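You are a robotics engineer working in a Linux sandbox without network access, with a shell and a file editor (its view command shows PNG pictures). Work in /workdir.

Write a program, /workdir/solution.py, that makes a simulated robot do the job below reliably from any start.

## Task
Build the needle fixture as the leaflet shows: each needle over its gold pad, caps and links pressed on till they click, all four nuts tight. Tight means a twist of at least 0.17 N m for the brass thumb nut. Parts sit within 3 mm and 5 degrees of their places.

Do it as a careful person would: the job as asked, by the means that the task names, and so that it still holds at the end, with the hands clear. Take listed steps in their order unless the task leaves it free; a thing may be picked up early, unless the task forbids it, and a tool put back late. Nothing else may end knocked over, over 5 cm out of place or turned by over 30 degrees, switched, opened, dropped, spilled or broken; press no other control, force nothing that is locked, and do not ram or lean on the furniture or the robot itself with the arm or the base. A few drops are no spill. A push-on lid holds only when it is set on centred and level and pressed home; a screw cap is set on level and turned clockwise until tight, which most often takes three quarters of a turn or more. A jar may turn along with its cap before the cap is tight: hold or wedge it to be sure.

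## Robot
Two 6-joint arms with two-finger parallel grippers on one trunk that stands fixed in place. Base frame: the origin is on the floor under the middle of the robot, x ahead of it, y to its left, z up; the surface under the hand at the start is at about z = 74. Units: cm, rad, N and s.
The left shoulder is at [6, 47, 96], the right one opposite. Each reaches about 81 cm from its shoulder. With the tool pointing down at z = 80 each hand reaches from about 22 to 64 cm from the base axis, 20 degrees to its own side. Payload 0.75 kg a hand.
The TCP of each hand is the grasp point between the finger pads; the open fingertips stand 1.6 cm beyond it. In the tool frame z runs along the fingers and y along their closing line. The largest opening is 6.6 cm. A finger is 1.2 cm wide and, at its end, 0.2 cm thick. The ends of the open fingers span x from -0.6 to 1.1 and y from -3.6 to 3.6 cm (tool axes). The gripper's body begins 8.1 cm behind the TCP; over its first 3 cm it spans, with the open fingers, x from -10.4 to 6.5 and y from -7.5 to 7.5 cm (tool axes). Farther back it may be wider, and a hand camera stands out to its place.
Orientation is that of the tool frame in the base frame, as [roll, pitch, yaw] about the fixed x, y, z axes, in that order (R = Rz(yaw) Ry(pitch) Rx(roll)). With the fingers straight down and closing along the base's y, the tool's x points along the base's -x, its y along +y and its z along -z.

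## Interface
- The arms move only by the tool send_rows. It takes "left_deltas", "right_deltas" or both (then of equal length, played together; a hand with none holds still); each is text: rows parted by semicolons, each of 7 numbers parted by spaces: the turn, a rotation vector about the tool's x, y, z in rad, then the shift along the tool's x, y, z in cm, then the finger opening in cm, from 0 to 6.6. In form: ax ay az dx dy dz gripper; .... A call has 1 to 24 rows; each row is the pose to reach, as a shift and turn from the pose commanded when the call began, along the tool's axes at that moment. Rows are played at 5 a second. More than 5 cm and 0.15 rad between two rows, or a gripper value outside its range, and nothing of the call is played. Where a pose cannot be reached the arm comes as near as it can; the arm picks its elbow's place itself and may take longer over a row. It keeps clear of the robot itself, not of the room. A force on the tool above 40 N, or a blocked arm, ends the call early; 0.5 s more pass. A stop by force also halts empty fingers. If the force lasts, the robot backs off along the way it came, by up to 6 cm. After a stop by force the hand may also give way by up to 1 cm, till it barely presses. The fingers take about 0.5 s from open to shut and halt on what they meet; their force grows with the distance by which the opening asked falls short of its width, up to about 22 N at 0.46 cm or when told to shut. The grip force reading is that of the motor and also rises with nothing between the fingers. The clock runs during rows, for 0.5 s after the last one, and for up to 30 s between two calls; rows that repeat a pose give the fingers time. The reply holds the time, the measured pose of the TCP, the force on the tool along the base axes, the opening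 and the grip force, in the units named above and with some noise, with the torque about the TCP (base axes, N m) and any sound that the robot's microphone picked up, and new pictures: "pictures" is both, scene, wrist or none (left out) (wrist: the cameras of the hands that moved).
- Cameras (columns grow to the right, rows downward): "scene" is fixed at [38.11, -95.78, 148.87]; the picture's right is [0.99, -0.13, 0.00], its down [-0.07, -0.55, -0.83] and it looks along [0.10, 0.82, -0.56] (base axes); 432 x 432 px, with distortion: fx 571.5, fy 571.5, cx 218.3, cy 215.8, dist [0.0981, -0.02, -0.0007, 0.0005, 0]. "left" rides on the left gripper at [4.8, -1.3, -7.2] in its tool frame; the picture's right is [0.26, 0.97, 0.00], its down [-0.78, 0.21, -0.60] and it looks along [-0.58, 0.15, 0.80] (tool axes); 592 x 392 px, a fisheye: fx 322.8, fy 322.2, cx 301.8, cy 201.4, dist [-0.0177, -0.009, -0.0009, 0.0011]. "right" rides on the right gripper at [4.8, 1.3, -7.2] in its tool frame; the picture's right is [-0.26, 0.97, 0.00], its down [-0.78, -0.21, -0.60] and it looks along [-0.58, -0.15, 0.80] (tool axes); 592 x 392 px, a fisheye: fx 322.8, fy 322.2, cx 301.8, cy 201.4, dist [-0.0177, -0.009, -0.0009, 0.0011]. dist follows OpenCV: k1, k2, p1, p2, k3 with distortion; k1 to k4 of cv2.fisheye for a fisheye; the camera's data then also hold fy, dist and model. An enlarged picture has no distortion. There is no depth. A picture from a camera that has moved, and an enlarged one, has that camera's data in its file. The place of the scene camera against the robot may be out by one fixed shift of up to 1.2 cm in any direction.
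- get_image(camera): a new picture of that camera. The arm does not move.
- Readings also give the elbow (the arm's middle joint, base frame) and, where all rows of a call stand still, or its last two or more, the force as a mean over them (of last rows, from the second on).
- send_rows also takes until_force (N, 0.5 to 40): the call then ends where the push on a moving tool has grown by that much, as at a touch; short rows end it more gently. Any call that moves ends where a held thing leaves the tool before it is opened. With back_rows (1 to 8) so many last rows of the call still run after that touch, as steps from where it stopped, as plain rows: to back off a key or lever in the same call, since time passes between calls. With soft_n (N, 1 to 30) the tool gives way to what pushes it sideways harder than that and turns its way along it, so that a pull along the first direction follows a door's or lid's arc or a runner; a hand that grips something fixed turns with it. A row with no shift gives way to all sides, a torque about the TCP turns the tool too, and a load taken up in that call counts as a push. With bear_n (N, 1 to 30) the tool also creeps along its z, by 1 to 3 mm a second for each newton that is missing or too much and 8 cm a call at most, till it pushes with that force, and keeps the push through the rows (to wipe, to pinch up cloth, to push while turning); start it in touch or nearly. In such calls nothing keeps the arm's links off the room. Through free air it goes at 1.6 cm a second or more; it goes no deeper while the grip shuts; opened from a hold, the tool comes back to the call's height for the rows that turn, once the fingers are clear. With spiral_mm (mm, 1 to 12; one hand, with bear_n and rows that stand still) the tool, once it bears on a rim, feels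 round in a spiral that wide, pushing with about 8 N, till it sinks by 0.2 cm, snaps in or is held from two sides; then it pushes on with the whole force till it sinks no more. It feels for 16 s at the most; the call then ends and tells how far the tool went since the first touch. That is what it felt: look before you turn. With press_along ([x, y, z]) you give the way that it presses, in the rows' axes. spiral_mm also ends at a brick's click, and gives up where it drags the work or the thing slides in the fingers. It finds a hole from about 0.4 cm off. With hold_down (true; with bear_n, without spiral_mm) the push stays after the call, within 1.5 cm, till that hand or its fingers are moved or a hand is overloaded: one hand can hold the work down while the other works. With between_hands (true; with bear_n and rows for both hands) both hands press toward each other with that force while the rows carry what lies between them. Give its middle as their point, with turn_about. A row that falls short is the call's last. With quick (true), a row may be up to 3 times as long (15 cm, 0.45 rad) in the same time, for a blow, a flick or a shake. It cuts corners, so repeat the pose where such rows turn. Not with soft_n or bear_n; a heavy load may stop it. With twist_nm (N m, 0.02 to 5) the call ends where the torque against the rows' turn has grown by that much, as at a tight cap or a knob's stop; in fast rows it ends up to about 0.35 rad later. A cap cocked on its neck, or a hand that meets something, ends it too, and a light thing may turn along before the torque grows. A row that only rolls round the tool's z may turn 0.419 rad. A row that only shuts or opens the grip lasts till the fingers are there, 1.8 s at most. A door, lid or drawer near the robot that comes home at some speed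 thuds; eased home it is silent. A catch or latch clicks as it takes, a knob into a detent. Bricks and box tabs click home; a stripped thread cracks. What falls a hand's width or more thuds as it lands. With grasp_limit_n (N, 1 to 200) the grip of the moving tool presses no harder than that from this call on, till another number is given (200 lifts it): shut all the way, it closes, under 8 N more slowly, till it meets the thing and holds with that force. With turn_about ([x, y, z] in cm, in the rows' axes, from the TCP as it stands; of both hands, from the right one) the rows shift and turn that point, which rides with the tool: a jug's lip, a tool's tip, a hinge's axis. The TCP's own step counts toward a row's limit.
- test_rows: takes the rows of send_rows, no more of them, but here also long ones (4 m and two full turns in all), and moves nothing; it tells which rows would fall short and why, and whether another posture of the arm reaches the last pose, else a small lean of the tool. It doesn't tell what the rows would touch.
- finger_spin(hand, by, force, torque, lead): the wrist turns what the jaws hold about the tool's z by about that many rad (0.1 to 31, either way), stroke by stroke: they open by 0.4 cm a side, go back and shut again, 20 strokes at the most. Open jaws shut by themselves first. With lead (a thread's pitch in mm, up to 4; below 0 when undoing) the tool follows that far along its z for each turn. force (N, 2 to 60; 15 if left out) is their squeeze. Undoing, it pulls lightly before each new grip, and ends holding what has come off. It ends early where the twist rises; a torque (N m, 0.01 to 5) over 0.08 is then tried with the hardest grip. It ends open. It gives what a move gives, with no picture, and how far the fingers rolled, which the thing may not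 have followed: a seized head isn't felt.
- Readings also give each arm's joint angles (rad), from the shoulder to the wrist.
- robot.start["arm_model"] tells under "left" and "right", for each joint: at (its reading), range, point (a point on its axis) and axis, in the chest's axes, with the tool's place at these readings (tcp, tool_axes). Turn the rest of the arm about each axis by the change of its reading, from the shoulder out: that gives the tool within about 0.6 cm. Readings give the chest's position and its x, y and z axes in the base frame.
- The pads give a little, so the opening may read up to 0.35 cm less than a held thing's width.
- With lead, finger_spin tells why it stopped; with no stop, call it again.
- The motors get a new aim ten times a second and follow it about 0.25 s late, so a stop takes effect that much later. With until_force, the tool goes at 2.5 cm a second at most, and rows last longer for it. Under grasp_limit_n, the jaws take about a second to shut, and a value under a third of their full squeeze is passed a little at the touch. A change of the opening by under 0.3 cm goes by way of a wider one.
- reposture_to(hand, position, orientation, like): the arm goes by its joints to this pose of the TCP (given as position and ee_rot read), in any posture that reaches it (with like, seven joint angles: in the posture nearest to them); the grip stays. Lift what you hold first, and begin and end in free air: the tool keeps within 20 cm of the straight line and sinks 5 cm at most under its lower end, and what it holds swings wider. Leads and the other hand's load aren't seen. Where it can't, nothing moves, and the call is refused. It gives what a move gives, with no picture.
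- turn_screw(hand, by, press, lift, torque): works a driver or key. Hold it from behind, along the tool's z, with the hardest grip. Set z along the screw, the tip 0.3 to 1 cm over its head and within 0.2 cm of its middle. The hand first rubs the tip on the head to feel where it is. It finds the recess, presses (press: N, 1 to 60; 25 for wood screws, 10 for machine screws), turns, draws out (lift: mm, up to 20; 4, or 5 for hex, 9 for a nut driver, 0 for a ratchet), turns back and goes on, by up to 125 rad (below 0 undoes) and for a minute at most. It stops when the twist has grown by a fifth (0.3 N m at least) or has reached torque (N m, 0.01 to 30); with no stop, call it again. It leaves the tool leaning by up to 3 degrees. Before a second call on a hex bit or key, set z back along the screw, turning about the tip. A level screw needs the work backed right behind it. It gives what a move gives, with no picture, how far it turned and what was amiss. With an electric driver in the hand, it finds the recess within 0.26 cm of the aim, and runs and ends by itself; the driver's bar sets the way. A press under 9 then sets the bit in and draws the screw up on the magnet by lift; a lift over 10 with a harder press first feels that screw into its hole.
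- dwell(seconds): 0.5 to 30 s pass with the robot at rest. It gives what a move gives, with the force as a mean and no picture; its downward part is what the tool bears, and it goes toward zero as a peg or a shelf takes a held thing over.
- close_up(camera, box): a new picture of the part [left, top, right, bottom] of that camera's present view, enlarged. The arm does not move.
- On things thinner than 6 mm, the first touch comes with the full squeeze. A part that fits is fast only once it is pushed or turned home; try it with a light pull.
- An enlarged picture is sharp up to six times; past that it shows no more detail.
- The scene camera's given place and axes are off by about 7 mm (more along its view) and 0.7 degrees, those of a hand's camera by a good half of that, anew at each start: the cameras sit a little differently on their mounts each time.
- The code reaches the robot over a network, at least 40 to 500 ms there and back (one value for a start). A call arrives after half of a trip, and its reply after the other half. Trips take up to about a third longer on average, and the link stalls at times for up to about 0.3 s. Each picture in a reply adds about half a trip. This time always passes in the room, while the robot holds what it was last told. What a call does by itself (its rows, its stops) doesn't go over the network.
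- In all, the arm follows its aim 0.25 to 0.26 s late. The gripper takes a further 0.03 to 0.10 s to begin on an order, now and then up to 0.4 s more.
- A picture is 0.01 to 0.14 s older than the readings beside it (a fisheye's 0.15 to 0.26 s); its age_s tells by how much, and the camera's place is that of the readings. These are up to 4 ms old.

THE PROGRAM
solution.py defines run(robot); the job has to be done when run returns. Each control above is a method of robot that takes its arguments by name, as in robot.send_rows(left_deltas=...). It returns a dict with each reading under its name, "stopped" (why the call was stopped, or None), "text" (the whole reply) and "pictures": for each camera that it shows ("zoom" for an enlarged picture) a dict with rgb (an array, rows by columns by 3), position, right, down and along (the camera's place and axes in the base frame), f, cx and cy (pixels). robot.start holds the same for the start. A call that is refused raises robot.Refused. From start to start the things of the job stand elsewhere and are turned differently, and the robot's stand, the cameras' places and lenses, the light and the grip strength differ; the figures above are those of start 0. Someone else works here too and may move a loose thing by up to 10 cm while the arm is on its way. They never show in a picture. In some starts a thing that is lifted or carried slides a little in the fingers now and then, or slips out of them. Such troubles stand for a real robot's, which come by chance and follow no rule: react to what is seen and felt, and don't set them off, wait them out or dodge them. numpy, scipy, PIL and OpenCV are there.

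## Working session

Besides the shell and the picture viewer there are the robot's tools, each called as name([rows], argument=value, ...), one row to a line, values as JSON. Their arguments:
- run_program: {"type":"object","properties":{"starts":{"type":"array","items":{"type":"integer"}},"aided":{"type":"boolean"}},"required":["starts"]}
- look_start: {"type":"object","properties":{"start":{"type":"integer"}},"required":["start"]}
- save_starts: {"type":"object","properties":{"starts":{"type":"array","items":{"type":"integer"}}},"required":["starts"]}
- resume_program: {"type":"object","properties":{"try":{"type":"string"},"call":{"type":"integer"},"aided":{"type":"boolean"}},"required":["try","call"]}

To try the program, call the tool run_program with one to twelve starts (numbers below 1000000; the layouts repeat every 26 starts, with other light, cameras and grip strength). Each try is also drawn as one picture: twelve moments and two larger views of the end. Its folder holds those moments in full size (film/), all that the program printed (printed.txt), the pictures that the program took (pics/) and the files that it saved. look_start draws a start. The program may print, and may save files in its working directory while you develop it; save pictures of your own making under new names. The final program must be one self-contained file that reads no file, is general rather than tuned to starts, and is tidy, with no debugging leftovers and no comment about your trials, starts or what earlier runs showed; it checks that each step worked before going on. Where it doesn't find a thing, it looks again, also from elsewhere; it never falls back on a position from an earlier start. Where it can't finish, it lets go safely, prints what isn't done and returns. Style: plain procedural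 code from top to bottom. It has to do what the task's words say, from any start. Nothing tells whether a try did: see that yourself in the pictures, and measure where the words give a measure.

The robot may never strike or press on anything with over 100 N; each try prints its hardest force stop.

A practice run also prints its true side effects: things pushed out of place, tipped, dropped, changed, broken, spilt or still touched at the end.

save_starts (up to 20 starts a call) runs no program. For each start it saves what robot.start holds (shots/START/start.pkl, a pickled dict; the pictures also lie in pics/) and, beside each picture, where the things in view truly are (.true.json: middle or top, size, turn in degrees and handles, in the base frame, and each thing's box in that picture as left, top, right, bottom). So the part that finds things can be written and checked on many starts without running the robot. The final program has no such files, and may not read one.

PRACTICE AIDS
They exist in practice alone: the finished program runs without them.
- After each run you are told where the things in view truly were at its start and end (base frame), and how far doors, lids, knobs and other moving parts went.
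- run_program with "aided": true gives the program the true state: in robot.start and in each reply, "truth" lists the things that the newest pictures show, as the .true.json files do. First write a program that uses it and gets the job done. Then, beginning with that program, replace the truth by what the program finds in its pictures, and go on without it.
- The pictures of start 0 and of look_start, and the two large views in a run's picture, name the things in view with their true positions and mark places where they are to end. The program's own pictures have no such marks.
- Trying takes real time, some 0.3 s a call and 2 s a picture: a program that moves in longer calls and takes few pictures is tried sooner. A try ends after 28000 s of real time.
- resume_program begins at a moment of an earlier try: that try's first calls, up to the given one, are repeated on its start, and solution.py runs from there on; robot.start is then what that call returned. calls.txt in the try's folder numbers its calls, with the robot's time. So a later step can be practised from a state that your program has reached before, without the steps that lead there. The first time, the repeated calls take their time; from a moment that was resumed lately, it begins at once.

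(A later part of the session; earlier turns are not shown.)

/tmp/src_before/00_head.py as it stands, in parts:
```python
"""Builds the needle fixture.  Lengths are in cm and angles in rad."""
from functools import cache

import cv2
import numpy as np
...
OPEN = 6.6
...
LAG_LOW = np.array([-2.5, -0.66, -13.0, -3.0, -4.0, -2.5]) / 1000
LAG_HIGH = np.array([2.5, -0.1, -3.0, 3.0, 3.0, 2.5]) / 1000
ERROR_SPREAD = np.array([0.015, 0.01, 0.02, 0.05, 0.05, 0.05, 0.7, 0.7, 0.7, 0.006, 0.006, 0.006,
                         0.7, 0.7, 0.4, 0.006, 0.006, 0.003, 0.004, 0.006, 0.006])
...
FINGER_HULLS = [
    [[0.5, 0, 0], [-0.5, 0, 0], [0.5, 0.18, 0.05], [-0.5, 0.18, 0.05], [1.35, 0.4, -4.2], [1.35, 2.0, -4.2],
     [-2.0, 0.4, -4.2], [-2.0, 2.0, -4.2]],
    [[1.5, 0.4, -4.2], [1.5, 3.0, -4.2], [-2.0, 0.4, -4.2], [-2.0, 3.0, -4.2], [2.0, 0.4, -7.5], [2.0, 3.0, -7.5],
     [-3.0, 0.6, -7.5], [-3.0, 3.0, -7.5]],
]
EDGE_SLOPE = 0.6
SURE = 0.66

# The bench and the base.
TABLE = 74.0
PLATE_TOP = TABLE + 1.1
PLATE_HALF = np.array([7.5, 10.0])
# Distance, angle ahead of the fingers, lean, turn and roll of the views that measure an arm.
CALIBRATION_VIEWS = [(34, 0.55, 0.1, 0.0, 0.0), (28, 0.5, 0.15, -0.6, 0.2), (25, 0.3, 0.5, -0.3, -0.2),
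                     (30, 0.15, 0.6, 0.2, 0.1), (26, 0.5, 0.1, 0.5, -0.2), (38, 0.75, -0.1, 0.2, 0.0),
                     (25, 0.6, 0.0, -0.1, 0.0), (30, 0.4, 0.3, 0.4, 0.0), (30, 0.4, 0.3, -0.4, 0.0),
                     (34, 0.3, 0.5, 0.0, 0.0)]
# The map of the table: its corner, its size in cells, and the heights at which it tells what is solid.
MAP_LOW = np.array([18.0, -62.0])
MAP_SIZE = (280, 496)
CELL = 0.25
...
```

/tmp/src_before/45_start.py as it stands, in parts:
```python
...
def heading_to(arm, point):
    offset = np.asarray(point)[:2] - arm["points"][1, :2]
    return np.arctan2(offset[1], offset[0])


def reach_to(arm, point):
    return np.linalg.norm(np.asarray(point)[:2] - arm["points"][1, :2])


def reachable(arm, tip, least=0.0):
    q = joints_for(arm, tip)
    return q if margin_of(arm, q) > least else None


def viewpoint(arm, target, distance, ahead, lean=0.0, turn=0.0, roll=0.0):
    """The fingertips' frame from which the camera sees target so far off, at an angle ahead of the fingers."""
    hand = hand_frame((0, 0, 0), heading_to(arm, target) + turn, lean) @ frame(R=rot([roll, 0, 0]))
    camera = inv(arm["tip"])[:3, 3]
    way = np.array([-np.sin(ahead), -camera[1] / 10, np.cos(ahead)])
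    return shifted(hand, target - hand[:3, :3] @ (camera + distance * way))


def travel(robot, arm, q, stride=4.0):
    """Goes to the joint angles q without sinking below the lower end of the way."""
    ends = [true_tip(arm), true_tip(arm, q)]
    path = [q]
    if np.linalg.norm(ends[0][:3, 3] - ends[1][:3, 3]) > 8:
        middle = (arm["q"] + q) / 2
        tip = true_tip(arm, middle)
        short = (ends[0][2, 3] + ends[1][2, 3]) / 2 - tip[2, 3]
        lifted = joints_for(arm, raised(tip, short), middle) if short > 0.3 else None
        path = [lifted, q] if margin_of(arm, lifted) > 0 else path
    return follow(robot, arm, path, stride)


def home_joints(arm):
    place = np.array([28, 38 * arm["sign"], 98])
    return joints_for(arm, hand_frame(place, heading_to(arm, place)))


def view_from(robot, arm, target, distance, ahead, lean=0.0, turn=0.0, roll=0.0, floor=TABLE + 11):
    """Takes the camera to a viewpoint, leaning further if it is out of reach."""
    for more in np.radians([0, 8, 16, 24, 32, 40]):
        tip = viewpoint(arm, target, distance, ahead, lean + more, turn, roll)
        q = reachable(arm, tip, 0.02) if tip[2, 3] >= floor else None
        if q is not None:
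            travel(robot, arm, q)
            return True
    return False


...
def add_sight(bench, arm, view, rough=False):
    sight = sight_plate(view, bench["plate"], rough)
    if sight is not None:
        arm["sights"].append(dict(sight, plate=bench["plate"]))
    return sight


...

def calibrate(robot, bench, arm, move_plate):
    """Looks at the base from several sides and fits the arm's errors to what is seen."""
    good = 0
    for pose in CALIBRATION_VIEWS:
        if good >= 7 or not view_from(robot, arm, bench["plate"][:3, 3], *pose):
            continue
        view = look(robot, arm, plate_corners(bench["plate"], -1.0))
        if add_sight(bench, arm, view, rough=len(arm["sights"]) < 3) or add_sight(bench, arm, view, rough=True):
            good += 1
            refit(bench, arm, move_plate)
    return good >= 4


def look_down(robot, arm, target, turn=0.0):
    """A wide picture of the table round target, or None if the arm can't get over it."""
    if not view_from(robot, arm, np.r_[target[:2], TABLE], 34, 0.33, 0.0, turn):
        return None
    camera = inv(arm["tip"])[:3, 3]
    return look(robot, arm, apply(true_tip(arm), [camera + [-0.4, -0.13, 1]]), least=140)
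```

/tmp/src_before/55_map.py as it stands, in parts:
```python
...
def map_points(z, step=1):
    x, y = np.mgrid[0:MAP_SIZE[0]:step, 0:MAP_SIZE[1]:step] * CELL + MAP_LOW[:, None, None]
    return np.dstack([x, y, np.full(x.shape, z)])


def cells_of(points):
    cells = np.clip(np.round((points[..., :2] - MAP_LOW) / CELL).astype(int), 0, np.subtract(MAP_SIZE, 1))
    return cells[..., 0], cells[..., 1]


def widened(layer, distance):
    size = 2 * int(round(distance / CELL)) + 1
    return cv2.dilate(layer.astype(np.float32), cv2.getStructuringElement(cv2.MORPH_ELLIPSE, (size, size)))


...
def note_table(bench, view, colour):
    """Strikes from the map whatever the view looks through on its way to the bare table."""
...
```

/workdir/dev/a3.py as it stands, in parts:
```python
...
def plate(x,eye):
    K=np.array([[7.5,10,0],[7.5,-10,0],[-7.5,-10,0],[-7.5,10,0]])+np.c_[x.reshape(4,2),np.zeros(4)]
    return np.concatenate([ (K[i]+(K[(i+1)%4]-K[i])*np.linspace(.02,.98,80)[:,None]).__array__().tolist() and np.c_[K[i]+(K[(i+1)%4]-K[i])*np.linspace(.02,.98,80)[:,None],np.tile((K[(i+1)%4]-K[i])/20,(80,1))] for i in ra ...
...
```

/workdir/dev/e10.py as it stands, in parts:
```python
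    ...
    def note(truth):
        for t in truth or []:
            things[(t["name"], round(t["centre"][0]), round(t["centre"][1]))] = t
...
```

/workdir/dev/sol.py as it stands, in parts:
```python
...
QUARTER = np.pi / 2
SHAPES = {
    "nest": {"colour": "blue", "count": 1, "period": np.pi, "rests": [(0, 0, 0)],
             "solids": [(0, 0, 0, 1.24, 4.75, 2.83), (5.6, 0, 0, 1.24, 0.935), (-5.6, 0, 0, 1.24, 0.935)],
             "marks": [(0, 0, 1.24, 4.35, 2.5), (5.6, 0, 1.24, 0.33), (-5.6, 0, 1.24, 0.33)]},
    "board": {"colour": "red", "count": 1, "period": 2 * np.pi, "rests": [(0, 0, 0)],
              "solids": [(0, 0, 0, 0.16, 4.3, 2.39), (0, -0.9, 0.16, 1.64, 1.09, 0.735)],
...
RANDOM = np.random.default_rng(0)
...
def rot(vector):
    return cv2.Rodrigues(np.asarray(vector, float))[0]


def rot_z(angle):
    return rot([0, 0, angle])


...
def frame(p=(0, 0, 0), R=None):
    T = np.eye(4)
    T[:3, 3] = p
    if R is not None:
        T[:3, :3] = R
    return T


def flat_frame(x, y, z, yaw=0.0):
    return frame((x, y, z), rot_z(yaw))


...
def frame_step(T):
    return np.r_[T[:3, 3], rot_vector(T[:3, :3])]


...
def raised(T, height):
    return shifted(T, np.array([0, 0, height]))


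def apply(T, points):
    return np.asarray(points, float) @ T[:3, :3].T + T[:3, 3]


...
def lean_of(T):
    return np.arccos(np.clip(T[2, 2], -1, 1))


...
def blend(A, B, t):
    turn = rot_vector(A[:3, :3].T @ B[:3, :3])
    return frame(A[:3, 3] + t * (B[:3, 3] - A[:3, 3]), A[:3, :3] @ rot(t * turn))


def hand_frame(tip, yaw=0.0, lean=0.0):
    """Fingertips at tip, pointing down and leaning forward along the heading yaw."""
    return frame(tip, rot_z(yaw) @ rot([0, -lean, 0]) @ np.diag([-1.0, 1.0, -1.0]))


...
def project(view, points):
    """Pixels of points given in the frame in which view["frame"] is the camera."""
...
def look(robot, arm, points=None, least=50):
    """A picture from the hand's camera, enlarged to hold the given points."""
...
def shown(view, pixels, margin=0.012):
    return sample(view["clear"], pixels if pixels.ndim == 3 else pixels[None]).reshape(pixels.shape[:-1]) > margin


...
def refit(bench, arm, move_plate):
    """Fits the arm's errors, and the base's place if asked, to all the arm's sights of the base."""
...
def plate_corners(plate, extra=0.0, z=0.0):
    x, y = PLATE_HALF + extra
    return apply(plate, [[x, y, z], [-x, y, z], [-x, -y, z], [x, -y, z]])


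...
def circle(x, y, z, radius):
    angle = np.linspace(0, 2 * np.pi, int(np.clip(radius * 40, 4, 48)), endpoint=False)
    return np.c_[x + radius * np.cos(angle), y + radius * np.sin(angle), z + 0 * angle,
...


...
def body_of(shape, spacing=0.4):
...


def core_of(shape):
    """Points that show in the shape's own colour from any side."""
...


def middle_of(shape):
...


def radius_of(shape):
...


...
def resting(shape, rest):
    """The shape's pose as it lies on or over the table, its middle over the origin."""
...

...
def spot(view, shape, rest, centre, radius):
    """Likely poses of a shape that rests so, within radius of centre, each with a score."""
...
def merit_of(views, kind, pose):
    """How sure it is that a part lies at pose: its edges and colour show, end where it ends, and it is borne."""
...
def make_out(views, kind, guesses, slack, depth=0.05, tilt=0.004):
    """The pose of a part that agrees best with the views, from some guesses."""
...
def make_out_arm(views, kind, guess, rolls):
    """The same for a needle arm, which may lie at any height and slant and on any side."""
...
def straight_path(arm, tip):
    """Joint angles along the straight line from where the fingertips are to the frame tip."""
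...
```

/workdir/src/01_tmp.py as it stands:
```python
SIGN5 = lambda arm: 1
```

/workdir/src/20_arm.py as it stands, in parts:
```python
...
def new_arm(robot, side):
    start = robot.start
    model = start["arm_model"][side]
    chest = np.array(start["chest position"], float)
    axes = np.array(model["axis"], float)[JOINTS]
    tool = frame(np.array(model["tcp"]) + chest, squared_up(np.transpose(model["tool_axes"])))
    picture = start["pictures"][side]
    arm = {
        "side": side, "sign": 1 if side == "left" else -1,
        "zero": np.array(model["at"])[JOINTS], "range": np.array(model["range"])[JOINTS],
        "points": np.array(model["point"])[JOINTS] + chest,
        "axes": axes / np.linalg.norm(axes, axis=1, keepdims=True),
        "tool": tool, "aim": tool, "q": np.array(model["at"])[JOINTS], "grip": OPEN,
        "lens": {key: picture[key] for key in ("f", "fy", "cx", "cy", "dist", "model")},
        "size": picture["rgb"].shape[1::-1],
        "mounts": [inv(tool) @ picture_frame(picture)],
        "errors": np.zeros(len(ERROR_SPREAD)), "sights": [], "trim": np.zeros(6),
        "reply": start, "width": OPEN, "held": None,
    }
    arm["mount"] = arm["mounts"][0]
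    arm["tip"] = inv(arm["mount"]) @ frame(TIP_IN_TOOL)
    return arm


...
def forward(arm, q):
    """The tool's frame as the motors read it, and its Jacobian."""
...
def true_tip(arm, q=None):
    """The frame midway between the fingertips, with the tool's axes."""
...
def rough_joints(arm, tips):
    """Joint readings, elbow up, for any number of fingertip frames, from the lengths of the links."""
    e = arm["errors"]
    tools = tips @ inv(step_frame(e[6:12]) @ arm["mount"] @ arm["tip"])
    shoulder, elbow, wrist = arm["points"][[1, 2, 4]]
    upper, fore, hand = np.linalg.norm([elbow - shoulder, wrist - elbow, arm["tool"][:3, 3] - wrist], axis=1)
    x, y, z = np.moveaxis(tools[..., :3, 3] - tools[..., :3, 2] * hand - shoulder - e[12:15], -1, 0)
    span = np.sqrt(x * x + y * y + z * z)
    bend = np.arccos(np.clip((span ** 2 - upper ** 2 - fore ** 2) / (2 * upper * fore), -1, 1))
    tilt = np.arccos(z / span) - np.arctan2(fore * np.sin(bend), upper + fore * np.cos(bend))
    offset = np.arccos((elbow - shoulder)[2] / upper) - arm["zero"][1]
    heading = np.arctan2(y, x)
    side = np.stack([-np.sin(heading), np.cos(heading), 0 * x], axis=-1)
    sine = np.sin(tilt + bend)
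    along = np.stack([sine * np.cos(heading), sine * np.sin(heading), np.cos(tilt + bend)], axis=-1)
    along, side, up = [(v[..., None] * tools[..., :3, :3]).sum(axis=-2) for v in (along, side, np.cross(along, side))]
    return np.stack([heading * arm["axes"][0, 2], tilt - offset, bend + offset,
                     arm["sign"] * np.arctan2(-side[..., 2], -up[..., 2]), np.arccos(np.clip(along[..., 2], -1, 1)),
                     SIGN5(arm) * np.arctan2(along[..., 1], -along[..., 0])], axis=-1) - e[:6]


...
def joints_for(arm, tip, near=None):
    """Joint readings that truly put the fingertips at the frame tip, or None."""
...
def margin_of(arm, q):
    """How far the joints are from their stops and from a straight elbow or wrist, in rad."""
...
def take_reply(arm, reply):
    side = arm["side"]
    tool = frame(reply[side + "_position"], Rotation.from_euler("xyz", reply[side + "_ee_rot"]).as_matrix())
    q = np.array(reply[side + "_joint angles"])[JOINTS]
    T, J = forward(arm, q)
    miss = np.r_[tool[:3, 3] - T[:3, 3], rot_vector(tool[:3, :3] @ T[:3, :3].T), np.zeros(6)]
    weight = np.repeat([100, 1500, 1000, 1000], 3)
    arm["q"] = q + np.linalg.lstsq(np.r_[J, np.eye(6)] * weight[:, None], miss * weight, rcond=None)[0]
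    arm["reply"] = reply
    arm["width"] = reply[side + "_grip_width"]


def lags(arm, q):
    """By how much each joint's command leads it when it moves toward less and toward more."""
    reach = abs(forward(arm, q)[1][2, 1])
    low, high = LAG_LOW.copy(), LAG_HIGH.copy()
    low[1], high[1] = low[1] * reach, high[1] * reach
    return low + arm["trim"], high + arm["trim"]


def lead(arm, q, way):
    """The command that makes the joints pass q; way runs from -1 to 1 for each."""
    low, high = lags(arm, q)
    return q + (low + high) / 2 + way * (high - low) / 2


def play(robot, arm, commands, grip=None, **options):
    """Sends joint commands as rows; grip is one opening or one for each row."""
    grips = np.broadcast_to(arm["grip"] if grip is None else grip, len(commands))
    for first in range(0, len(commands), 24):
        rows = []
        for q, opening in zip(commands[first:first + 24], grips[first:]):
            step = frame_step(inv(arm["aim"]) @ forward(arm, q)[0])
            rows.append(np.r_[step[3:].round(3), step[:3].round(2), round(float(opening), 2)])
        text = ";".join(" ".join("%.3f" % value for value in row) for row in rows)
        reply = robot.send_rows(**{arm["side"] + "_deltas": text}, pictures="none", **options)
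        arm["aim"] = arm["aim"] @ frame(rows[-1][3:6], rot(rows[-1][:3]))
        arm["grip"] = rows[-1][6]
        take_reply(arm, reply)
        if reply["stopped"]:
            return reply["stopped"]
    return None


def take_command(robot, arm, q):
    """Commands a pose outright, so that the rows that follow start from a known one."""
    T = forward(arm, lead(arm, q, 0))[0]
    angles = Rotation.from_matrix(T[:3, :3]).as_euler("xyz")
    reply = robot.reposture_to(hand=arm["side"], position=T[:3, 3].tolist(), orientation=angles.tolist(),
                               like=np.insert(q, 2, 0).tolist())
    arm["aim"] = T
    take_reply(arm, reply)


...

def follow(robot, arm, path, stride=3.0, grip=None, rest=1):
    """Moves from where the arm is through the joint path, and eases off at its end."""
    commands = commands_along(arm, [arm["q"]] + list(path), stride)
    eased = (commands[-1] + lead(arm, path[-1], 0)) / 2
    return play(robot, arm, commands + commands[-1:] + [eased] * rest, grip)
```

View /workdir/pics/m.png

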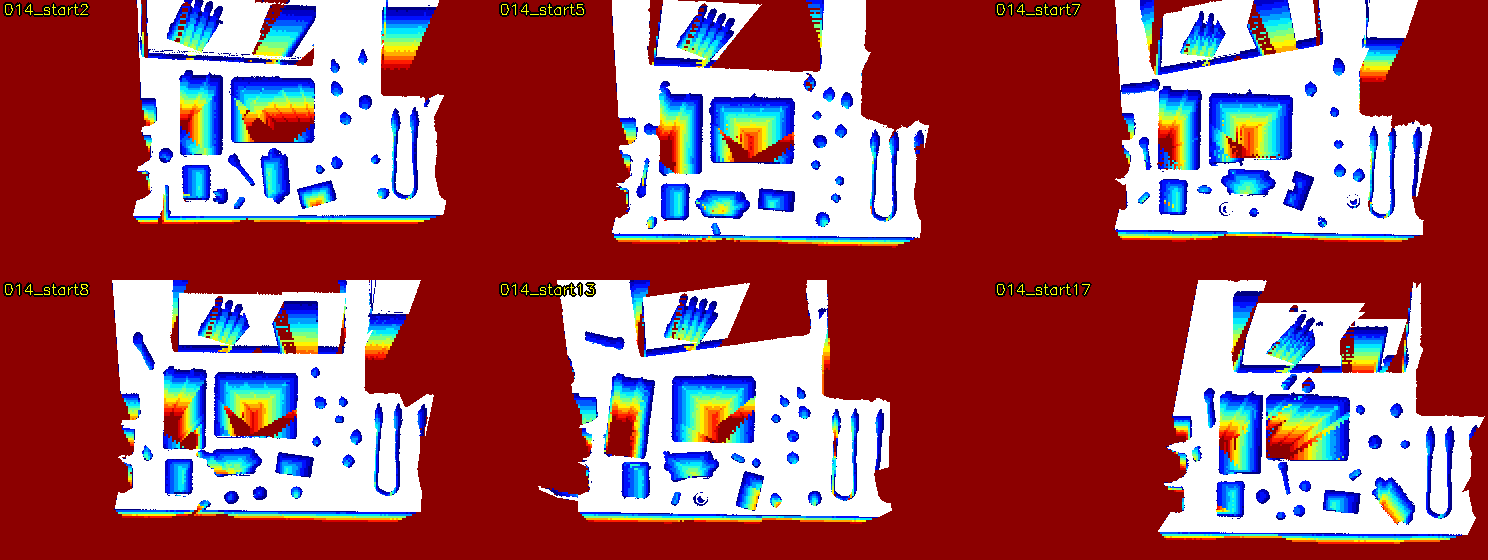

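```bash
cd /workdir; rm src/01_tmp.py; python3 - <<'E'
p='src/20_arm.py'; s=open(p).read()
s=s.replace('SIGN5(arm) * np.arctan2(along[..., 1], -along[..., 0])','arm["sign"] * np.arctan2(-along[..., 1], -along[..., 0])')
s=s.replace('''"errors": np.zeros(len(ERROR_SPREAD)), "sights": [], "trim": np.zeros(6),
        "reply": start, "width": OPEN, "held": None,''','''"errors": np.zeros(len(ERROR_SPREAD)), "sights": [],
        "width": OPEN, "held": None, "adrift": True, "clicked": False,''')
s=s.replace('''    arm["reply"] = reply
    arm["width"] = reply[side + "_grip_width"]
''','''    arm["width"] = reply[side + "_grip_width"]
    arm["clicked"] |= "snap" in reply["text"] or "click" in reply["text"]
    arm["reply"] = reply  #D
    if reply["stopped"]:
        arm.update(aim=tool, adrift=True)
''')
a=s.index('def lags(arm, q)'); b=s.index('def take_command')
s=s[:a]+'''def lead(arm, q, way):
    """The command that makes the joints pass q against friction; way runs from -1 to 1 for each."""
    lag = (LAG_LOW + LAG_HIGH) / 2 + way * (LAG_HIGH - LAG_LOW) / 2
    lag[1] *= abs(forward(arm, q)[1][2, 1])
    return q + lag


def send(robot, arm, steps, grips, **options):
    """Sends rows of a shift and a turn each; gives the reason if the call stopped early."""
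    rows = [np.r_[step[3:].round(3), step[:3].round(2), round(float(grip), 2)] for step, grip in zip(steps, grips)]
    text = ";".join(" ".join("%.3f" % value for value in row) for row in rows)
    reply = robot.send_rows(**{arm["side"] + "_deltas": text}, pictures="none", **options)
    arm["aim"] = arm["aim"] @ frame(rows[-1][3:6], rot(rows[-1][:3]))
    arm["grip"] = rows[-1][6]
    take_reply(arm, reply)
    return reply["stopped"]


def play(robot, arm, commands, grip=None):
    """Sends joint commands; grip is one opening or one for each of them."""
    grips = np.broadcast_to(arm["grip"] if grip is None else grip, len(commands))
    for first in range(0, len(commands), 24):
        steps = [frame_step(inv(arm["aim"]) @ forward(arm, q)[0]) for q in commands[first:first + 24]]
        stopped = send(robot, arm, steps, grips[first:])
        if stopped:
            raise RuntimeError(stopped)


'''+s[b:]
s=s.replace('''    arm["aim"] = T
    take_reply(arm, reply)''','''    arm.update(aim=T, adrift=False)
    take_reply(arm, reply)''')
s=s.replace('''def follow(robot, arm, path, stride=3.0, grip=None, rest=1):''','''def follow(robot, arm, path, stride=4.0, grip=None):''')
s=s.replace('''    return play(robot, arm, commands + commands[-1:] + [eased] * rest, grip)''','''    play(robot, arm, commands + [commands[-1], eased], grip)''')
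open(p,'w').write(s)

p='src/00_head.py'; s=open(p).read()
s=s.replace('from functools import cache\n','from functools import cache\nfrom itertools import product\n')
s=s.replace('EDGE_SLOPE = 0.6\nSURE = 0.66\n','''# Points on the gripper's body and its camera.
HAND_BODY = [[x, y * side, z] for side in (-1, 1) for x, y, z in (
    (-7, 2, -9.7), (-3, 7.5, -9.7), (2.5, 7.5, -9.7), (0, 4, -9.0), (6.5, 2.8, -8.5), (3.5, 2.8, -7.3), (0, 7.5, -12.7))]

# The pictures: the least slope of an edge, and the merits from which a part is likely and sure.
EDGE_SLOPE = 0.6
LIKELY = 0.52
SURE = 0.66
''')
s=s.replace('''PLATE_HALF = np.array([7.5, 10.0])
''','''PLATE_HALF = np.array([7.5, 10.0])
CARRY = TABLE + 10
''')
s=s.replace('''# The map of the table''','''# Places round the base over which the table is searched.
SURVEY = [(-20, 0), (-20, -14), (-20, -27), (-6, -27), (-6, -14), (8, -14), (8, -27),
          (8, 14), (8, 27), (-6, 27), (-6, 14), (-20, 14), (-20, 27)]
# The map of the table''')
open(p,'w').write(s)
E
cat > src/04_steps.py <<'E'

# The base, in its own axes, from the top of its plate.
STUDS = [(5.2, y) for y in (7.2, 2.4, -2.4, -7.2)]
PINS = [(-3, y) for y in (5.6, -5.6)]
SOCKETS = [(-6.2, y) for y in (8.75, 6.85, -6.85, -8.75)]
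ARM_YAWS = [np.arctan2(pad - y, -1.4 - x) for (x, y), pad in zip(STUDS, (3, 1, -1, -3))]
BASE = {"solids": [(0, 0, -1.1, 0, *PLATE_HALF)] + [(*at, 0, 4.0, 0.3) for at in STUDS] + [(*at, 0, 2.2, 0.3) for at in PINS]
        + [(*at, 0, 1.15, 0.55) for at in SOCKETS]
        + [(x + 3 * np.cos(yaw), y + 3 * np.sin(yaw), 0, 3.25, 0.75) for (x, y), yaw in zip(STUDS, ARM_YAWS)]}
# The leaflet's steps: a part, its x, y, z and yaw on the base, and how far over that it first touches.
STEPS = ([("nest", (-3, 0, 0, QUARTER), 2.2), ("board", (-3, 0, 1.0, -QUARTER), 0.25)]
         + [("cap", (*at, 1.24, 0), 1.0) for at in PINS]
         + [("red link", (-6.2, 7.8, 0, QUARTER), 1.15), ("black link", (-6.2, -7.8, 0, QUARTER), 1.15)]
         + [("pillar", (*at, 0, 0), 4.0) for at in STUDS]
         + [(colour + " arm", (*at, 2.4, yaw), 1.6)
            for colour, at, yaw in zip(("red", "yellow", "green", "black"), STUDS, ARM_YAWS)]
         + [("nut", (*at, 3.3, 0), 0.7) for at in STUDS])
NUT_TWIST = 0.26

# Ways to hold a part: where the pads touch, where the fingertips then are (across and past that), the widths along
# y and z there, the hand's headings, its largest lean, its rolls, and a cost; from 5 on the part can't be fitted so.
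ROUND = np.arange(24) * np.pi / 12
ALONG = np.array([0, np.pi])
GRIPS = {
    "nest": [((x, 0, 0.75), (0, 0.45), (5.66, 0), ALONG, 0.8, [0], abs(x) / 4) for x in (0, -2.4, 2.4)],
    "board": [((0, -0.9, 1.1), (0, 0.5), (1.47, 0), ALONG, 0.9, [0], 0),
              ((0, -0.9, 1.1), (0, 0.5), (2.18, 0), ALONG + QUARTER, 0.9, [0], 0.5)],
    "cap": [((0, 0, 1.15), (0, 0.45), (1.57, 0), ROUND, 0.9, [0], 0)],
    "pillar": [((0, 0, 1.7), (0, 0.6), (1.58, 0), ROUND, 2.5, [0], 0)],
    "nut": [((0, 0, 1.3), (0.33, 1.0), (2.38, 0), ROUND, 0, [0], 0), ((0, 0, 1.35), (0, 0.6), (2.38, 0), ROUND, 3.2, [0], 5)],
    "link": [((0, 0, 2.4), (0, 0.5), (0.92, 0), ALONG, 0.9, [0], 0),
             ((0, 0, 2.2), (0, 0.4), (2.92, 0), ALONG + QUARTER, 3.2, [0], 1)],
    "arm": [((0, 0, 0.55), (0, 0.3), (1.79, 0), np.pi + np.array([0, -0.4, 0.4]), 0.9, [0], 0),
            ((0, 0, 0.55), (0, 0.3), (1.79, 0), [0, -0.4, 0.4], 0.9, [0], 5)]
    + [((x, 0, 0.44), (0, 0.3), (0.57, 0.84), ALONG, 0.9, np.arange(-15, 17) * np.pi / 16, 5) for x in (2.2, 4.5)],
    "socket": [((0, 0, 0.7), (0, 0.4), (1.1, 0), ROUND, 0.9, [0], 0)],
}
E
python3 - <<'E'
p='/workdir/src/45_start.py'; s=open(p).read()
a=s.index('def travel(robot'); b=s.index('def home_joints')
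s=s[:a]+'''def straight_path(arm, q, tip):
    """Joint angles along the straight line from where q puts the fingertips to the frame tip."""
    start, path = true_tip(arm, q), []
    step = frame_step(inv(start) @ tip)
    count = int(max(np.linalg.norm(step[:3]) / 2.5, np.linalg.norm(step[3:]) / 0.2)) + 1
    for t in np.linspace(0, 1, count + 1)[1:]:
        q = joints_for(arm, blend(start, tip, t), q)
        if margin_of(arm, q) < -0.25:
            raise RuntimeError("out of the %s arm's reach" % arm["side"])
        path.append(q)
    return path


def glide(robot, arm, tip, stride=2.5, grip=None):
    follow(robot, arm, straight_path(arm, arm["q"], tip), stride, grip)


def lifted(tip):
    return raised(tip, max(0.0, CARRY - tip[2, 3]))


def move_over(robot, arm, tip, grip=None):
    """Goes up, across and down to tip."""
    path = straight_path(arm, arm["q"], lifted(true_tip(arm)))
    if arm["adrift"]:
        follow(robot, arm, path)
        take_command(robot, arm, arm["q"])
        path = [arm["q"]]
    ends = [path[-1], joints_for(arm, lifted(tip))]
    if ends[1] is None:
        raise RuntimeError("out of the %s arm's reach" % arm["side"])
    for t in np.linspace(0, 1, int(np.abs(ends[1] - ends[0]).max() / 0.5) + 2)[1:-1]:
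        q = ends[0] + t * (ends[1] - ends[0])
        higher = joints_for(arm, lifted(true_tip(arm, q)), q)
        path.append(higher if margin_of(arm, higher) > 0 else q)
    follow(robot, arm, path + [ends[1]] + straight_path(arm, ends[1], tip), 4.0, grip)


'''+s[b:]
a=s.index('def home_joints'); b=s.index('def view_from')
s=s[:a]+'''def home_of(arm):
    place = np.array([28, 38 * arm["sign"], 98])
    return hand_frame(place, heading_to(arm, place))


def send_home(robot, arms):
    for arm in arms:
        if np.linalg.norm((true_tip(arm) - home_of(arm))[:3, 3]) > 5:
            move_over(robot, arm, home_of(arm))


def call_on(robot, bench, arm):
    """Gets the other arm out of this one's way."""
    send_home(robot, [other for other in bench["arms"] if other is not arm])
    return arm


def nearest_arm(bench, point):
    return min(bench["arms"], key=lambda arm: reach_to(arm, point))


'''+s[b:]
s=s.replace('''def reachable(arm, tip, least=0.0):
    q = joints_for(arm, tip)
    return q if margin_of(arm, q) > least else None


''','')
s=s.replace('''turn=0.0, roll=0.0, floor=TABLE + 11):''','''turn=0.0, roll=0.0):''')
s=s.replace('''        q = reachable(arm, tip, 0.02) if tip[2, 3] >= floor else None
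        if q is not None:
            travel(robot, arm, q)
            return True''','''        tip = lifted(tip)
        if margin_of(arm, joints_for(arm, tip)) > 0.02:
            move_over(robot, arm, tip, OPEN)
            return True''')
s=s.replace('np.radians([0, 8, 16, 24, 32, 40])','np.radians([0, 8, 16, 24, 32, 40, 48])')
a=s.index('def calibrate'); b=s.index('def look_down')
s=s[:a]+'''def calibrate(robot, bench, arm, move_plate, count):
    """Looks at the base from several sides and fits the arm's errors to what is seen; gives the views that counted."""
    views = []
    for pose in CALIBRATION_VIEWS:
        if len(views) < count and view_from(robot, arm, bench["plate"][:3, 3], *pose):
            view = look(robot, arm, plate_corners(bench["plate"], -1.0))
            if add_sight(bench, arm, view, rough=len(arm["sights"]) < 3) or add_sight(bench, arm, view, rough=True):
                views.append(view)
                refit(bench, arm, move_plate)
    return views


'''+s[b:]
s=s.replace('''    """A wide picture of the table round target, or None if the arm can't get over it."""
    if not view_from(robot, arm, np.r_[target[:2], TABLE], 34, 0.33, 0.0, turn):
        return None
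    camera = inv(arm["tip"])[:3, 3]
    return look(robot, arm, apply(true_tip(arm), [camera + [-0.4, -0.13, 1]]), least=140)''','''    """A wide picture of the table round target, or None if the arm can't get over it."""
    if not view_from(robot, arm, np.r_[target[:2], TABLE], 34, 0.33, 0.0, turn):
        return None
    camera = inv(arm["tip"])[:3, 3]
    return dict(look(robot, arm, apply(true_tip(arm), [camera + [-0.4, -0.13, 1]]), least=140), target=target)''')
open(p,'w').write(s)
E
cat >> src/55_map.py <<'E'


def heights(things):
    """How high some shapes, each at its pose, stand over each cell of the table."""
    layer = np.zeros(MAP_SIZE, np.float32)
    for shape, pose in things:
        points = apply(pose, body_of(shape, 0.18))
        np.maximum.at(layer, cells_of(points), np.maximum(points[:, 2] - TABLE, 0.05))
    return layer


def shapes_of(parts):
    return [(SHAPES[part["kind"]], part["pose"]) for part in parts]


def on_base(bench, plate):
    """The base and what is fitted to it, were it at plate."""
    return [(BASE, plate)] + [(SHAPES[part["kind"]], plate @ part["goal"]) for part in bench["fitted"]]


def note_clutter(bench):
    """Notes where things that are no part of the job stand, and how high they may be."""
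    bench["free"] |= widened(heights(on_base(bench, bench["plate"]) + shapes_of(bench["parts"])) > 0, 1.2) > 0
    _, labels, stats, _ = cv2.connectedComponentsWithStats((~bench["free"]).astype(np.uint8))
    bench["free"] |= stats[labels, cv2.CC_STAT_AREA] < 1.5 / CELL ** 2
    top = cv2.resize(np.cumprod(bench["solid"], axis=0).sum(axis=0).astype(np.float32), MAP_SIZE[::-1])
    top[:np.argmax(bench["free"].sum(axis=1) > 30 / CELL) + int(1.5 / CELL)] = 0
    bench["clutter"] = top * ~bench["free"]


def obstacles(things, clutter):
    """Height maps of what the hand must not touch, should keep off, had better keep off, and might touch."""
    layer = heights(things)
    layers = np.dstack([layer, widened(layer, 0.5), widened(layer, 1.2), clutter])
    return np.where(layers > 0, layers, [-0.4, -1, -1, -1]).astype(np.float32)
E
cat > src/57_stock.py <<'E'


# ---------------------------------------------------------------- the loose parts

def place_of(part):
    return apply(part["pose"], middle_of(SHAPES[part["kind"]]))


def box_round(centre, radius):
    return np.asarray(centre) + radius * np.r_[np.eye(3), -np.eye(3)]


def look_at(robot, arm, part, extra):
    return look(robot, arm, box_round(place_of(part), radius_of(SHAPES[part["kind"]]) + extra))


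def over_plate(plate, points, extra=0.0):
    return (np.abs(apply(inv(plate), points)[..., :2]) < PLATE_HALF + extra).all(axis=-1)


def others_than(bench, part):
    return [other for other in bench["parts"] if other is not part]


def lacking(bench, kind):
    return sum(part["kind"] == kind for part in bench["parts"] + bench["fitted"]) < SHAPES[kind]["count"]


def taken(bench, kind, pose):
    """Whether a known part fills the room of one at pose."""
    core = apply(pose, core_of(SHAPES[kind]))
    known = on_base(bench, bench["plate"])[1:] + shapes_of(bench["parts"])
    return any((cKDTree(apply(T, body_of(shape))).query(core)[0] < 0.4).mean() > 0.4 for shape, T in known)


def views_of(views, centre, radius):
    """The views that show most of a ball, the nearest to straight above it first."""
    def fault(view):
        way = view["frame"][:3, 3] - centre
        return 3 * (1 - shown(view, project(view, box_round(centre, radius))).mean()) - way[2] / np.linalg.norm(way)
    return [view for view in sorted(views, key=fault) if fault(view) < 0.2]


def hemmed_in(bench, kind, pose):
    """The doubt about a part with no bare table round it; only the needle arms have a rack to lie on."""
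    if "arm" in kind:
        return 0.0
    around = circle(0, 0, 0, radius_of(SHAPES[kind]) + 1.0)[:, :3] + apply(pose, middle_of(SHAPES[kind]))
    return 0.6 * max(0.0, 0.45 - (bench["free"][cells_of(around)] | over_plate(bench["plate"], around)).mean())


def examine(bench, views, kind, guess, rolls):
    """A part fitted to the views near guess, with its merit."""
    if "arm" in kind:
        pose = make_out_arm(views, kind, guess, rolls)
        return {"kind": kind, "pose": pose, "merit": merit_of(views, kind, pose) - 0.08 * (len(views) == 1)}
    depth = 0.8 if over_plate(bench["plate"], apply(guess, middle_of(SHAPES[kind]))) else 0.05
    groups = [views] if depth > 0.5 else [[view] for view in views]
    poses = [make_out(group, kind, [guess], 0.3, depth, depth / 10) for group in groups]
    merits = [merit_of(group, kind, pose) for group, pose in zip(groups, poses)]
    pose = poses[np.argmax(merits)]
    return {"kind": kind, "pose": pose, "merit": 0.7 * max(merits) + 0.3 * min(merits) - hemmed_in(bench, kind, pose)}


def inspect(robot, bench, part):
    """The part as two close views show it."""
    arm, views = call_on(robot, bench, nearest_arm(bench, place_of(part))), []
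    for lean, roll in ((0.0, 0.3), (0.35, -0.35), (0.2, 0.0)):
        if len(views) < 2 and view_from(robot, arm, place_of(part), 23, 0.3, lean, 0.0, roll):
            views.append(look_at(robot, arm, part, 2.0))
    return examine(bench, views, part["kind"], part["pose"], 4) if views else part


def candidates(bench, views, kind, rest, anywhere):
    """The best places for a part that rests so, each fitted to its view and to one more."""
    shape, finds, tried = SHAPES[kind], [], []
    spots = [(score - hemmed_in(bench, kind, pose), pose, view) for view in views
             for score, pose in spot(view, shape, rest, view["target"], 11)]
    for score, pose, view in sorted(spots, key=lambda item: -item[0]):
        centre = apply(pose, middle_of(shape))
        if score < 0.4 or len(tried) >= shape["count"] + 4 or sum(f["merit"] > SURE + 0.1 for f in finds) >= shape["count"]:
            break
        if (all(np.linalg.norm((centre - other)[:2]) > 0.3 * radius_of(shape) + 0.7 for other in tried)
                and (anywhere or not over_plate(bench["plate"], centre, -1.0)) and not taken(bench, kind, pose)):
            tried.append(centre)
            second = views_of([other for other in views if other is not view], centre, 0.8 * radius_of(shape))[:1]
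            finds.append(examine(bench, [view] + second, kind, pose, 1 if lean_of(pose) < 1 else 2))
    return finds


def take_stock(robot, bench, views, kind, anywhere):
    """Adds the parts of a kind that the views show, trying the likeliest rest first and looking closer when in doubt."""
    finds, looks = [], 0
    for rest in SHAPES[kind]["rests"] + [None]:
        if rest and lacking(bench, kind):
            finds = sorted(finds + candidates(bench, views, kind, rest, anywhere), key=lambda find: -find["merit"])
        while finds and finds[0]["merit"] > (LIKELY if rest else 0.38) and lacking(bench, kind) and looks < 6:
            find = finds.pop(0)
            before = find  #D
            if not taken(bench, kind, find["pose"]) and (find["merit"] < SURE or "arm" in kind):
                find, looks = inspect(robot, bench, find), looks + 1
                note("inspect %s %.2f -> %.2f" % (kind, before["merit"], find["merit"]), place_of(find).round(1), "lean %.0f" % np.degrees(lean_of(find["pose"])))  #D
            if find["merit"] > LIKELY + 0.05 and not taken(bench, kind, find["pose"]):
                bench["parts"].append(find)


def survey(robot, bench, targets, kinds, turn=0.0, anywhere=False):
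    """Looks down on each target, maps the table there and looks for what is lacking of these kinds."""
    TAG[0] = "survey"  #D
    views = []
    for target in targets:
        arm = call_on(robot, bench, nearest_arm(bench, target))
        view = look_down(robot, arm, target, turn)
        if view is not None:
            note_table(bench, view, arm["table"])
            views.append(view)
    TAG[0] = "inspect"  #D
    for kind in kinds:
        take_stock(robot, bench, views, kind, anywhere)
    note_clutter(bench)


def search(robot, bench, kind):
    """Looks for a lacking part where it was last seen, then round that place, then all over the table."""
    everywhere = apply(bench["first plate"], np.c_[SURVEY, np.zeros(len(SURVEY))])
    rounds = [(everywhere, 0.4), (everywhere + [4, -5, 0], -0.4)]
    if kind in bench["last seen"]:
        last = bench["last seen"][kind]
        rounds = [(last + [[0, -4, 0], [0, 4, 0]], 0.0), (last + [[8, 8, 0], [8, -8, 0], [-8, -8, 0], [-8, 8, 0]], 0.5)] + rounds
    known = len(bench["parts"])
    for targets, turn in rounds:
        if len(bench["parts"]) == known:
            note("search", kind, len(targets))  #D
            survey(robot, bench, targets, [kind], turn, True)
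    return len(bench["parts"]) > known


def lose(bench, part):
    """Strikes off a part that isn't where it was thought to be."""
    bench["parts"] = others_than(bench, part)
    bench["last seen"][part["kind"]] = place_of(part)


def lying_on(bench, part):
    """A part that lies on this one, or None."""
    mine = heights(shapes_of([part]))
    for other in others_than(bench, part):
        if "arm" in other["kind"] and place_of(other)[2] > place_of(part)[2]:
            if ((heights(shapes_of([other])) > 0) & (mine > 0)).sum() > 3:
                return other
    return None
E
cat > src/60_plan.py <<'E'


# ---------------------------------------------------------------- choosing grips and places

@cache
def grips_for(kind):
    """All the ways to hold a kind of part: the fingertips' frame in its axes, the width, the opening and a cost."""
    grips = []
    for touch, (across, past), (wide, high), turns, most, rolls, cost in GRIPS[kind.split()[-1]]:
        leans = np.arange(-int(most / 0.15), int(most / 0.15) + 1) * 0.15
        for turn, lean, roll, spare in product(turns, leans, rolls, (1.6, 0.8)):
            T = frame(touch, rot([roll, 0, 0])) @ hand_frame((0, 0, 0), turn, lean) @ frame((across, 0, past))
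            width = wide * abs(np.cos(roll)) + high * abs(np.sin(roll))
            extra = 0.8 * (spare < 1) + 1.5 * abs(np.sin(2 * roll)) + 5 * (abs(lean) > 0.46 and cost < 5)
            grips.append((T, width, min(OPEN, width + spare), cost + extra))
    return np.array(grips, dtype=[("frame", float, (4, 4)), ("width", float), ("opening", float), ("cost", float)])


def fingertip_corners(tips, width):
    corners = np.array([[x, side, 0, 1.0] for x in (-0.5, 0.5) for side in (-1, 1)]) * np.ones((len(tips), 1, 1))
    corners[..., 1] *= width[:, None] / 2 + 0.18
    return (corners @ tips.transpose(0, 2, 1))[..., :3]


def off_table(tips, width):
    """The fingertips' frames raised to clear the table, and by how much."""
    lift = np.maximum(0, TABLE + 0.12 - fingertip_corners(tips, width)[..., 2].min(axis=1))
    tips = tips.copy()
    tips[:, 2, 3] += lift
    return tips, lift


@cache
def hand_points():
    """Points on the hand, and how each moves along y with the width held and with the opening."""
    low, high = np.array(FINGER_HULLS[0]).reshape(2, 4, 3)
    high = high[[0, 2, 1, 3]]
    finger = np.concatenate([low + t * (high - low) for t in (0, 0.15, 0.3, 0.5, 0.75, 1)])
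    outer = np.tile([0, 0, 0.5, 0.5], 6)
    still = np.zeros(len(HAND_BODY))
    return (np.r_[finger, finger * [1, -1, 1], HAND_BODY], np.r_[0.5 - outer, outer - 0.5, still], np.r_[outer, -outer, still])


def hand_costs(arm, tips, grips, layers):
    """How awkward each of some fingertip frames is: leaning, near the joints' stops or near things; inf if it won't do."""
    shape = tips.shape[:-2]
    tips, grips = tips.reshape(-1, 4, 4), np.broadcast_to(grips, shape).ravel()
    costs = np.full(len(tips), np.inf)
    rows = np.nonzero(tips[:, 2, 2] < -0.6)[0]
    margin = margin_of(arm, rough_joints(arm, tips[rows]))
    rows, margin = rows[margin > 0.03], margin[margin > 0.03]
    points, by_width, by_opening = hand_points()
    for first in range(0, len(rows), 2000):
        some, slack = rows[first:first + 2000], margin[first:first + 2000]
        local = np.tile(points, (len(some), 1, 1))
        local[..., 1] += grips["width"][some, None] * by_width + grips["opening"][some, None] * by_opening
        world = local @ tips[some, :3, :3].transpose(0, 2, 1) + tips[some, None, :3, 3]
        depth = (layers[cells_of(world)] - (world[..., 2:] - TABLE)).clip(0)
        near = depth.max(axis=1).clip(0, 0.5)[:, 1:3] @ [4, 1.2] + 3 * np.tanh(depth[..., 3].sum(axis=1) / 12)
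        cost = near + 5 * (1 + tips[some, 2, 2]) + 6 * np.maximum(0, 0.2 - slack)
        costs[some] = np.where(depth[..., 0].max(axis=1) > 0.1, np.inf, cost)
    return costs.reshape(shape)


def clutter_near(bench, point):
    """The clutter's heights; what a part at point lies on or beside can't be high."""
    near = np.linalg.norm(map_points(0)[..., :2] - point[:2], axis=2) < 3.5
    return np.where(near, bench["clutter"].clip(0, 2.0), bench["clutter"])


def room_for(bench, part):
    things = on_base(bench, bench["plate"]) + shapes_of(others_than(bench, part))
    return obstacles(things, clutter_near(bench, place_of(part)))


def pick_costs(arm, part, layers):
    """The cost of taking a part with each of its grips."""
    grips = grips_for(part["kind"])
    tips, lift = off_table(part["pose"] @ grips["frame"], grips["width"])
    costs = hand_costs(arm, tips, grips, layers) + grips["cost"] + np.where(lift < 0.45, 3 * lift, np.inf)
    for tip in part.get("failed", []):
        costs += 4 * np.exp(-(np.abs(tips - tip)[:, :3] ** 2).sum(axis=(1, 2)))
    return costs


def turns_of(kind):
    period = SHAPES[kind]["period"] or np.pi / 12
    return np.array([frame(R=rot_z(turn)) for turn in np.arange(0, 2 * np.pi - 1e-3, period)])


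def site_costs(bench, arm, step, grips, plate):
    """The cost of fitting a part, held with each of the grips, at each of the turns at which it fits."""
    kind, goal, _ = step
    tips = (plate @ flat_frame(*goal) @ turns_of(kind))[:, None] @ grips["frame"]
    costs = hand_costs(arm, tips, grips, obstacles(on_base(bench, plate), bench["clutter"])) + 8 * (1 + tips[..., 2, 2])
    roll = -arm["sign"] * rough_joints(arm, tips)[..., 5]
    return costs + (3 * np.maximum(0, roll + 0.3) if kind == "nut" else 0.1 * np.abs(roll))


def fitting_costs(bench, arm, step, plate):
    """The same for all the grips of a part, at the best turn."""
    grips = grips_for(step[0])
    costs = np.full(len(grips), np.inf)
    costs[grips["cost"] < 5] = site_costs(bench, arm, step, grips[grips["cost"] < 5], plate).min(axis=0)
    return costs


def direct_way(bench, part, step):
    """The cost, the arm and the grip with which a part is best taken and fitted in one go."""
    layers, ways = room_for(bench, part), []
    for arm in bench["arms"]:
        costs = pick_costs(arm, part, layers) + fitting_costs(bench, arm, step, bench["plate"])
        ways.append((costs.min(), arm, grips_for(part["kind"])[costs.argmin()]))
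    return min(ways, key=lambda way: way[0])


def free_places(bench, arm, part, rest):
    """Random poses in which a part could be set down, and how cramped each is."""
    shape = SHAPES[part["kind"]]
    used = heights(on_base(bench, bench["plate"]) + shapes_of(others_than(bench, part))) > 0
    room = cv2.distanceTransform((bench["free"] & ~used & ~bench["reserved"]).astype(np.uint8), cv2.DIST_L2, 5) * CELL
    reach = np.linalg.norm(map_points(0)[..., :2] - arm["points"][1, :2], axis=2)
    spots = map_points(0)[(room > 1.0) & (reach < 70) & (map_points(0)[..., 0] < bench["first plate"][0, 3] + 9)]
    if not len(spots):
        return np.zeros((0, 4, 4)), np.zeros(0)
    poses = np.tile(np.eye(4), (8000, 1, 1))
    poses[:, :3, 3] = RANDOM.choice(spots, len(poses))
    poses[:, :3, :3] = Rotation.from_rotvec(RANDOM.uniform(-np.pi, np.pi, (len(poses), 1)) * [0, 0, 1]).as_matrix()
    poses = poses @ resting(shape, rest)
    body = body_of(shape, 1.2)
    gaps = room[cells_of(body @ poses[:, :3, :3].transpose(0, 2, 1) + poses[:, None, :3, 3])].min(axis=1)
    chosen = np.nonzero(gaps > 0.7)[0][:700]
    return poses[chosen], 1.5 * np.maximum(0, 2.0 - gaps[chosen])


def fewer(costs, count):
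    """The indices of some of the cheapest of the finite costs, chosen with a little chance."""
    order = np.argsort(costs + RANDOM.uniform(0, 2.5, len(costs)))[:count]
    return order[np.isfinite(costs[order])]


def onward_costs(bench, step, poses, layers, upright):
    """The cost of going on from each pose: of fitting the part from there, or else of standing it up."""
    grips = grips_for(step[0])
    site = apply(bench["planned plate"], step[1][:3])
    worker = nearest_arm(bench, site)
    costs = 25 + 0.5 * np.abs(np.linalg.norm(poses[:, :2, 3] - worker["points"][1, :2], axis=1) - 45)
    for arm in bench["arms"]:
        after = fitting_costs(bench, arm, step, bench["planned plate"]) if upright else np.where(
            grips["frame"][:, 2, 2] < -0.65, 8.0, np.inf)
        down = np.min(poses[:1, 2, :3] @ grips["frame"][:, :3, 2].T, axis=0) < -0.6
        some = fewer(np.where(down, after + grips["cost"], np.inf), 50)
        if len(some):
            tips, lift = off_table((poses[:, None] @ grips["frame"][some]).reshape(-1, 4, 4), np.tile(grips["width"][some], len(poses)))
            then = hand_costs(arm, tips.reshape(len(poses), -1, 4, 4), grips[some], layers) + (after + grips["cost"])[some]
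            costs = np.minimum(costs, (then + np.where(lift < 0.45, 3 * lift, np.inf).reshape(then.shape)).min(axis=1))
    return costs


def best_put(bench, arm, part, grips, costs):
    """The cost, the grip and the pose with which a part is best set down on its way to the base."""
    step = next(step for step in STEPS[len(bench["fitted"]):] if step[0] == part["kind"])
    layers = obstacles(on_base(bench, bench["plate"]) + shapes_of(others_than(bench, part)), bench["clutter"])
    upright = SHAPES[part["kind"]]["rests"][0]
    rests = [(upright, 0)] + [((roll, upright[1], 0), 1.0) for roll in (-0.3, 0.3) if "arm" in part["kind"]]
    rests += [((roll, 0, 0), 20.0) for roll in (-QUARTER, QUARTER)]
    best = (np.inf, None, None)
    for rest, extra in rests:
        down = resting(SHAPES[part["kind"]], rest)[2, :3] @ grips["frame"][:, :3, 2].T < -0.6
        some = fewer(np.where(down, costs, np.inf), 20)
        if not len(some) or costs[some].min() + extra > best[0] - 3:
            continue
        poses, cramped = free_places(bench, arm, part, rest)
        totals = hand_costs(arm, poses[:, None] @ grips["frame"][some], grips[some], layers) + costs[some] + cramped[:, None]
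        able = np.isfinite(totals).any(axis=1)
        if able.any():
            poses, totals = poses[able], totals[able]
            far = np.linalg.norm(poses[:, :2, 3] - place_of(part)[:2], axis=1)
            totals += (onward_costs(bench, step, poses, layers, extra < 20) + extra + 0.02 * far)[:, None]
            i, j = np.unravel_index(totals.argmin(), totals.shape)
            best = min(best, (totals[i, j], grips[some[j]], poses[i]), key=lambda way: way[0])
    return best


def relay_way(bench, part):
    """The cost, the arm and the grip with which a part is best taken to a better place."""
    layers, ways = room_for(bench, part), []
    for arm in bench["arms"]:
        cost, grip, _ = best_put(bench, arm, part, grips_for(part["kind"]), pick_costs(arm, part, layers))
        ways.append((cost, arm, grip))
    return min(ways, key=lambda way: way[0])
E
```

```text
(no output)
```

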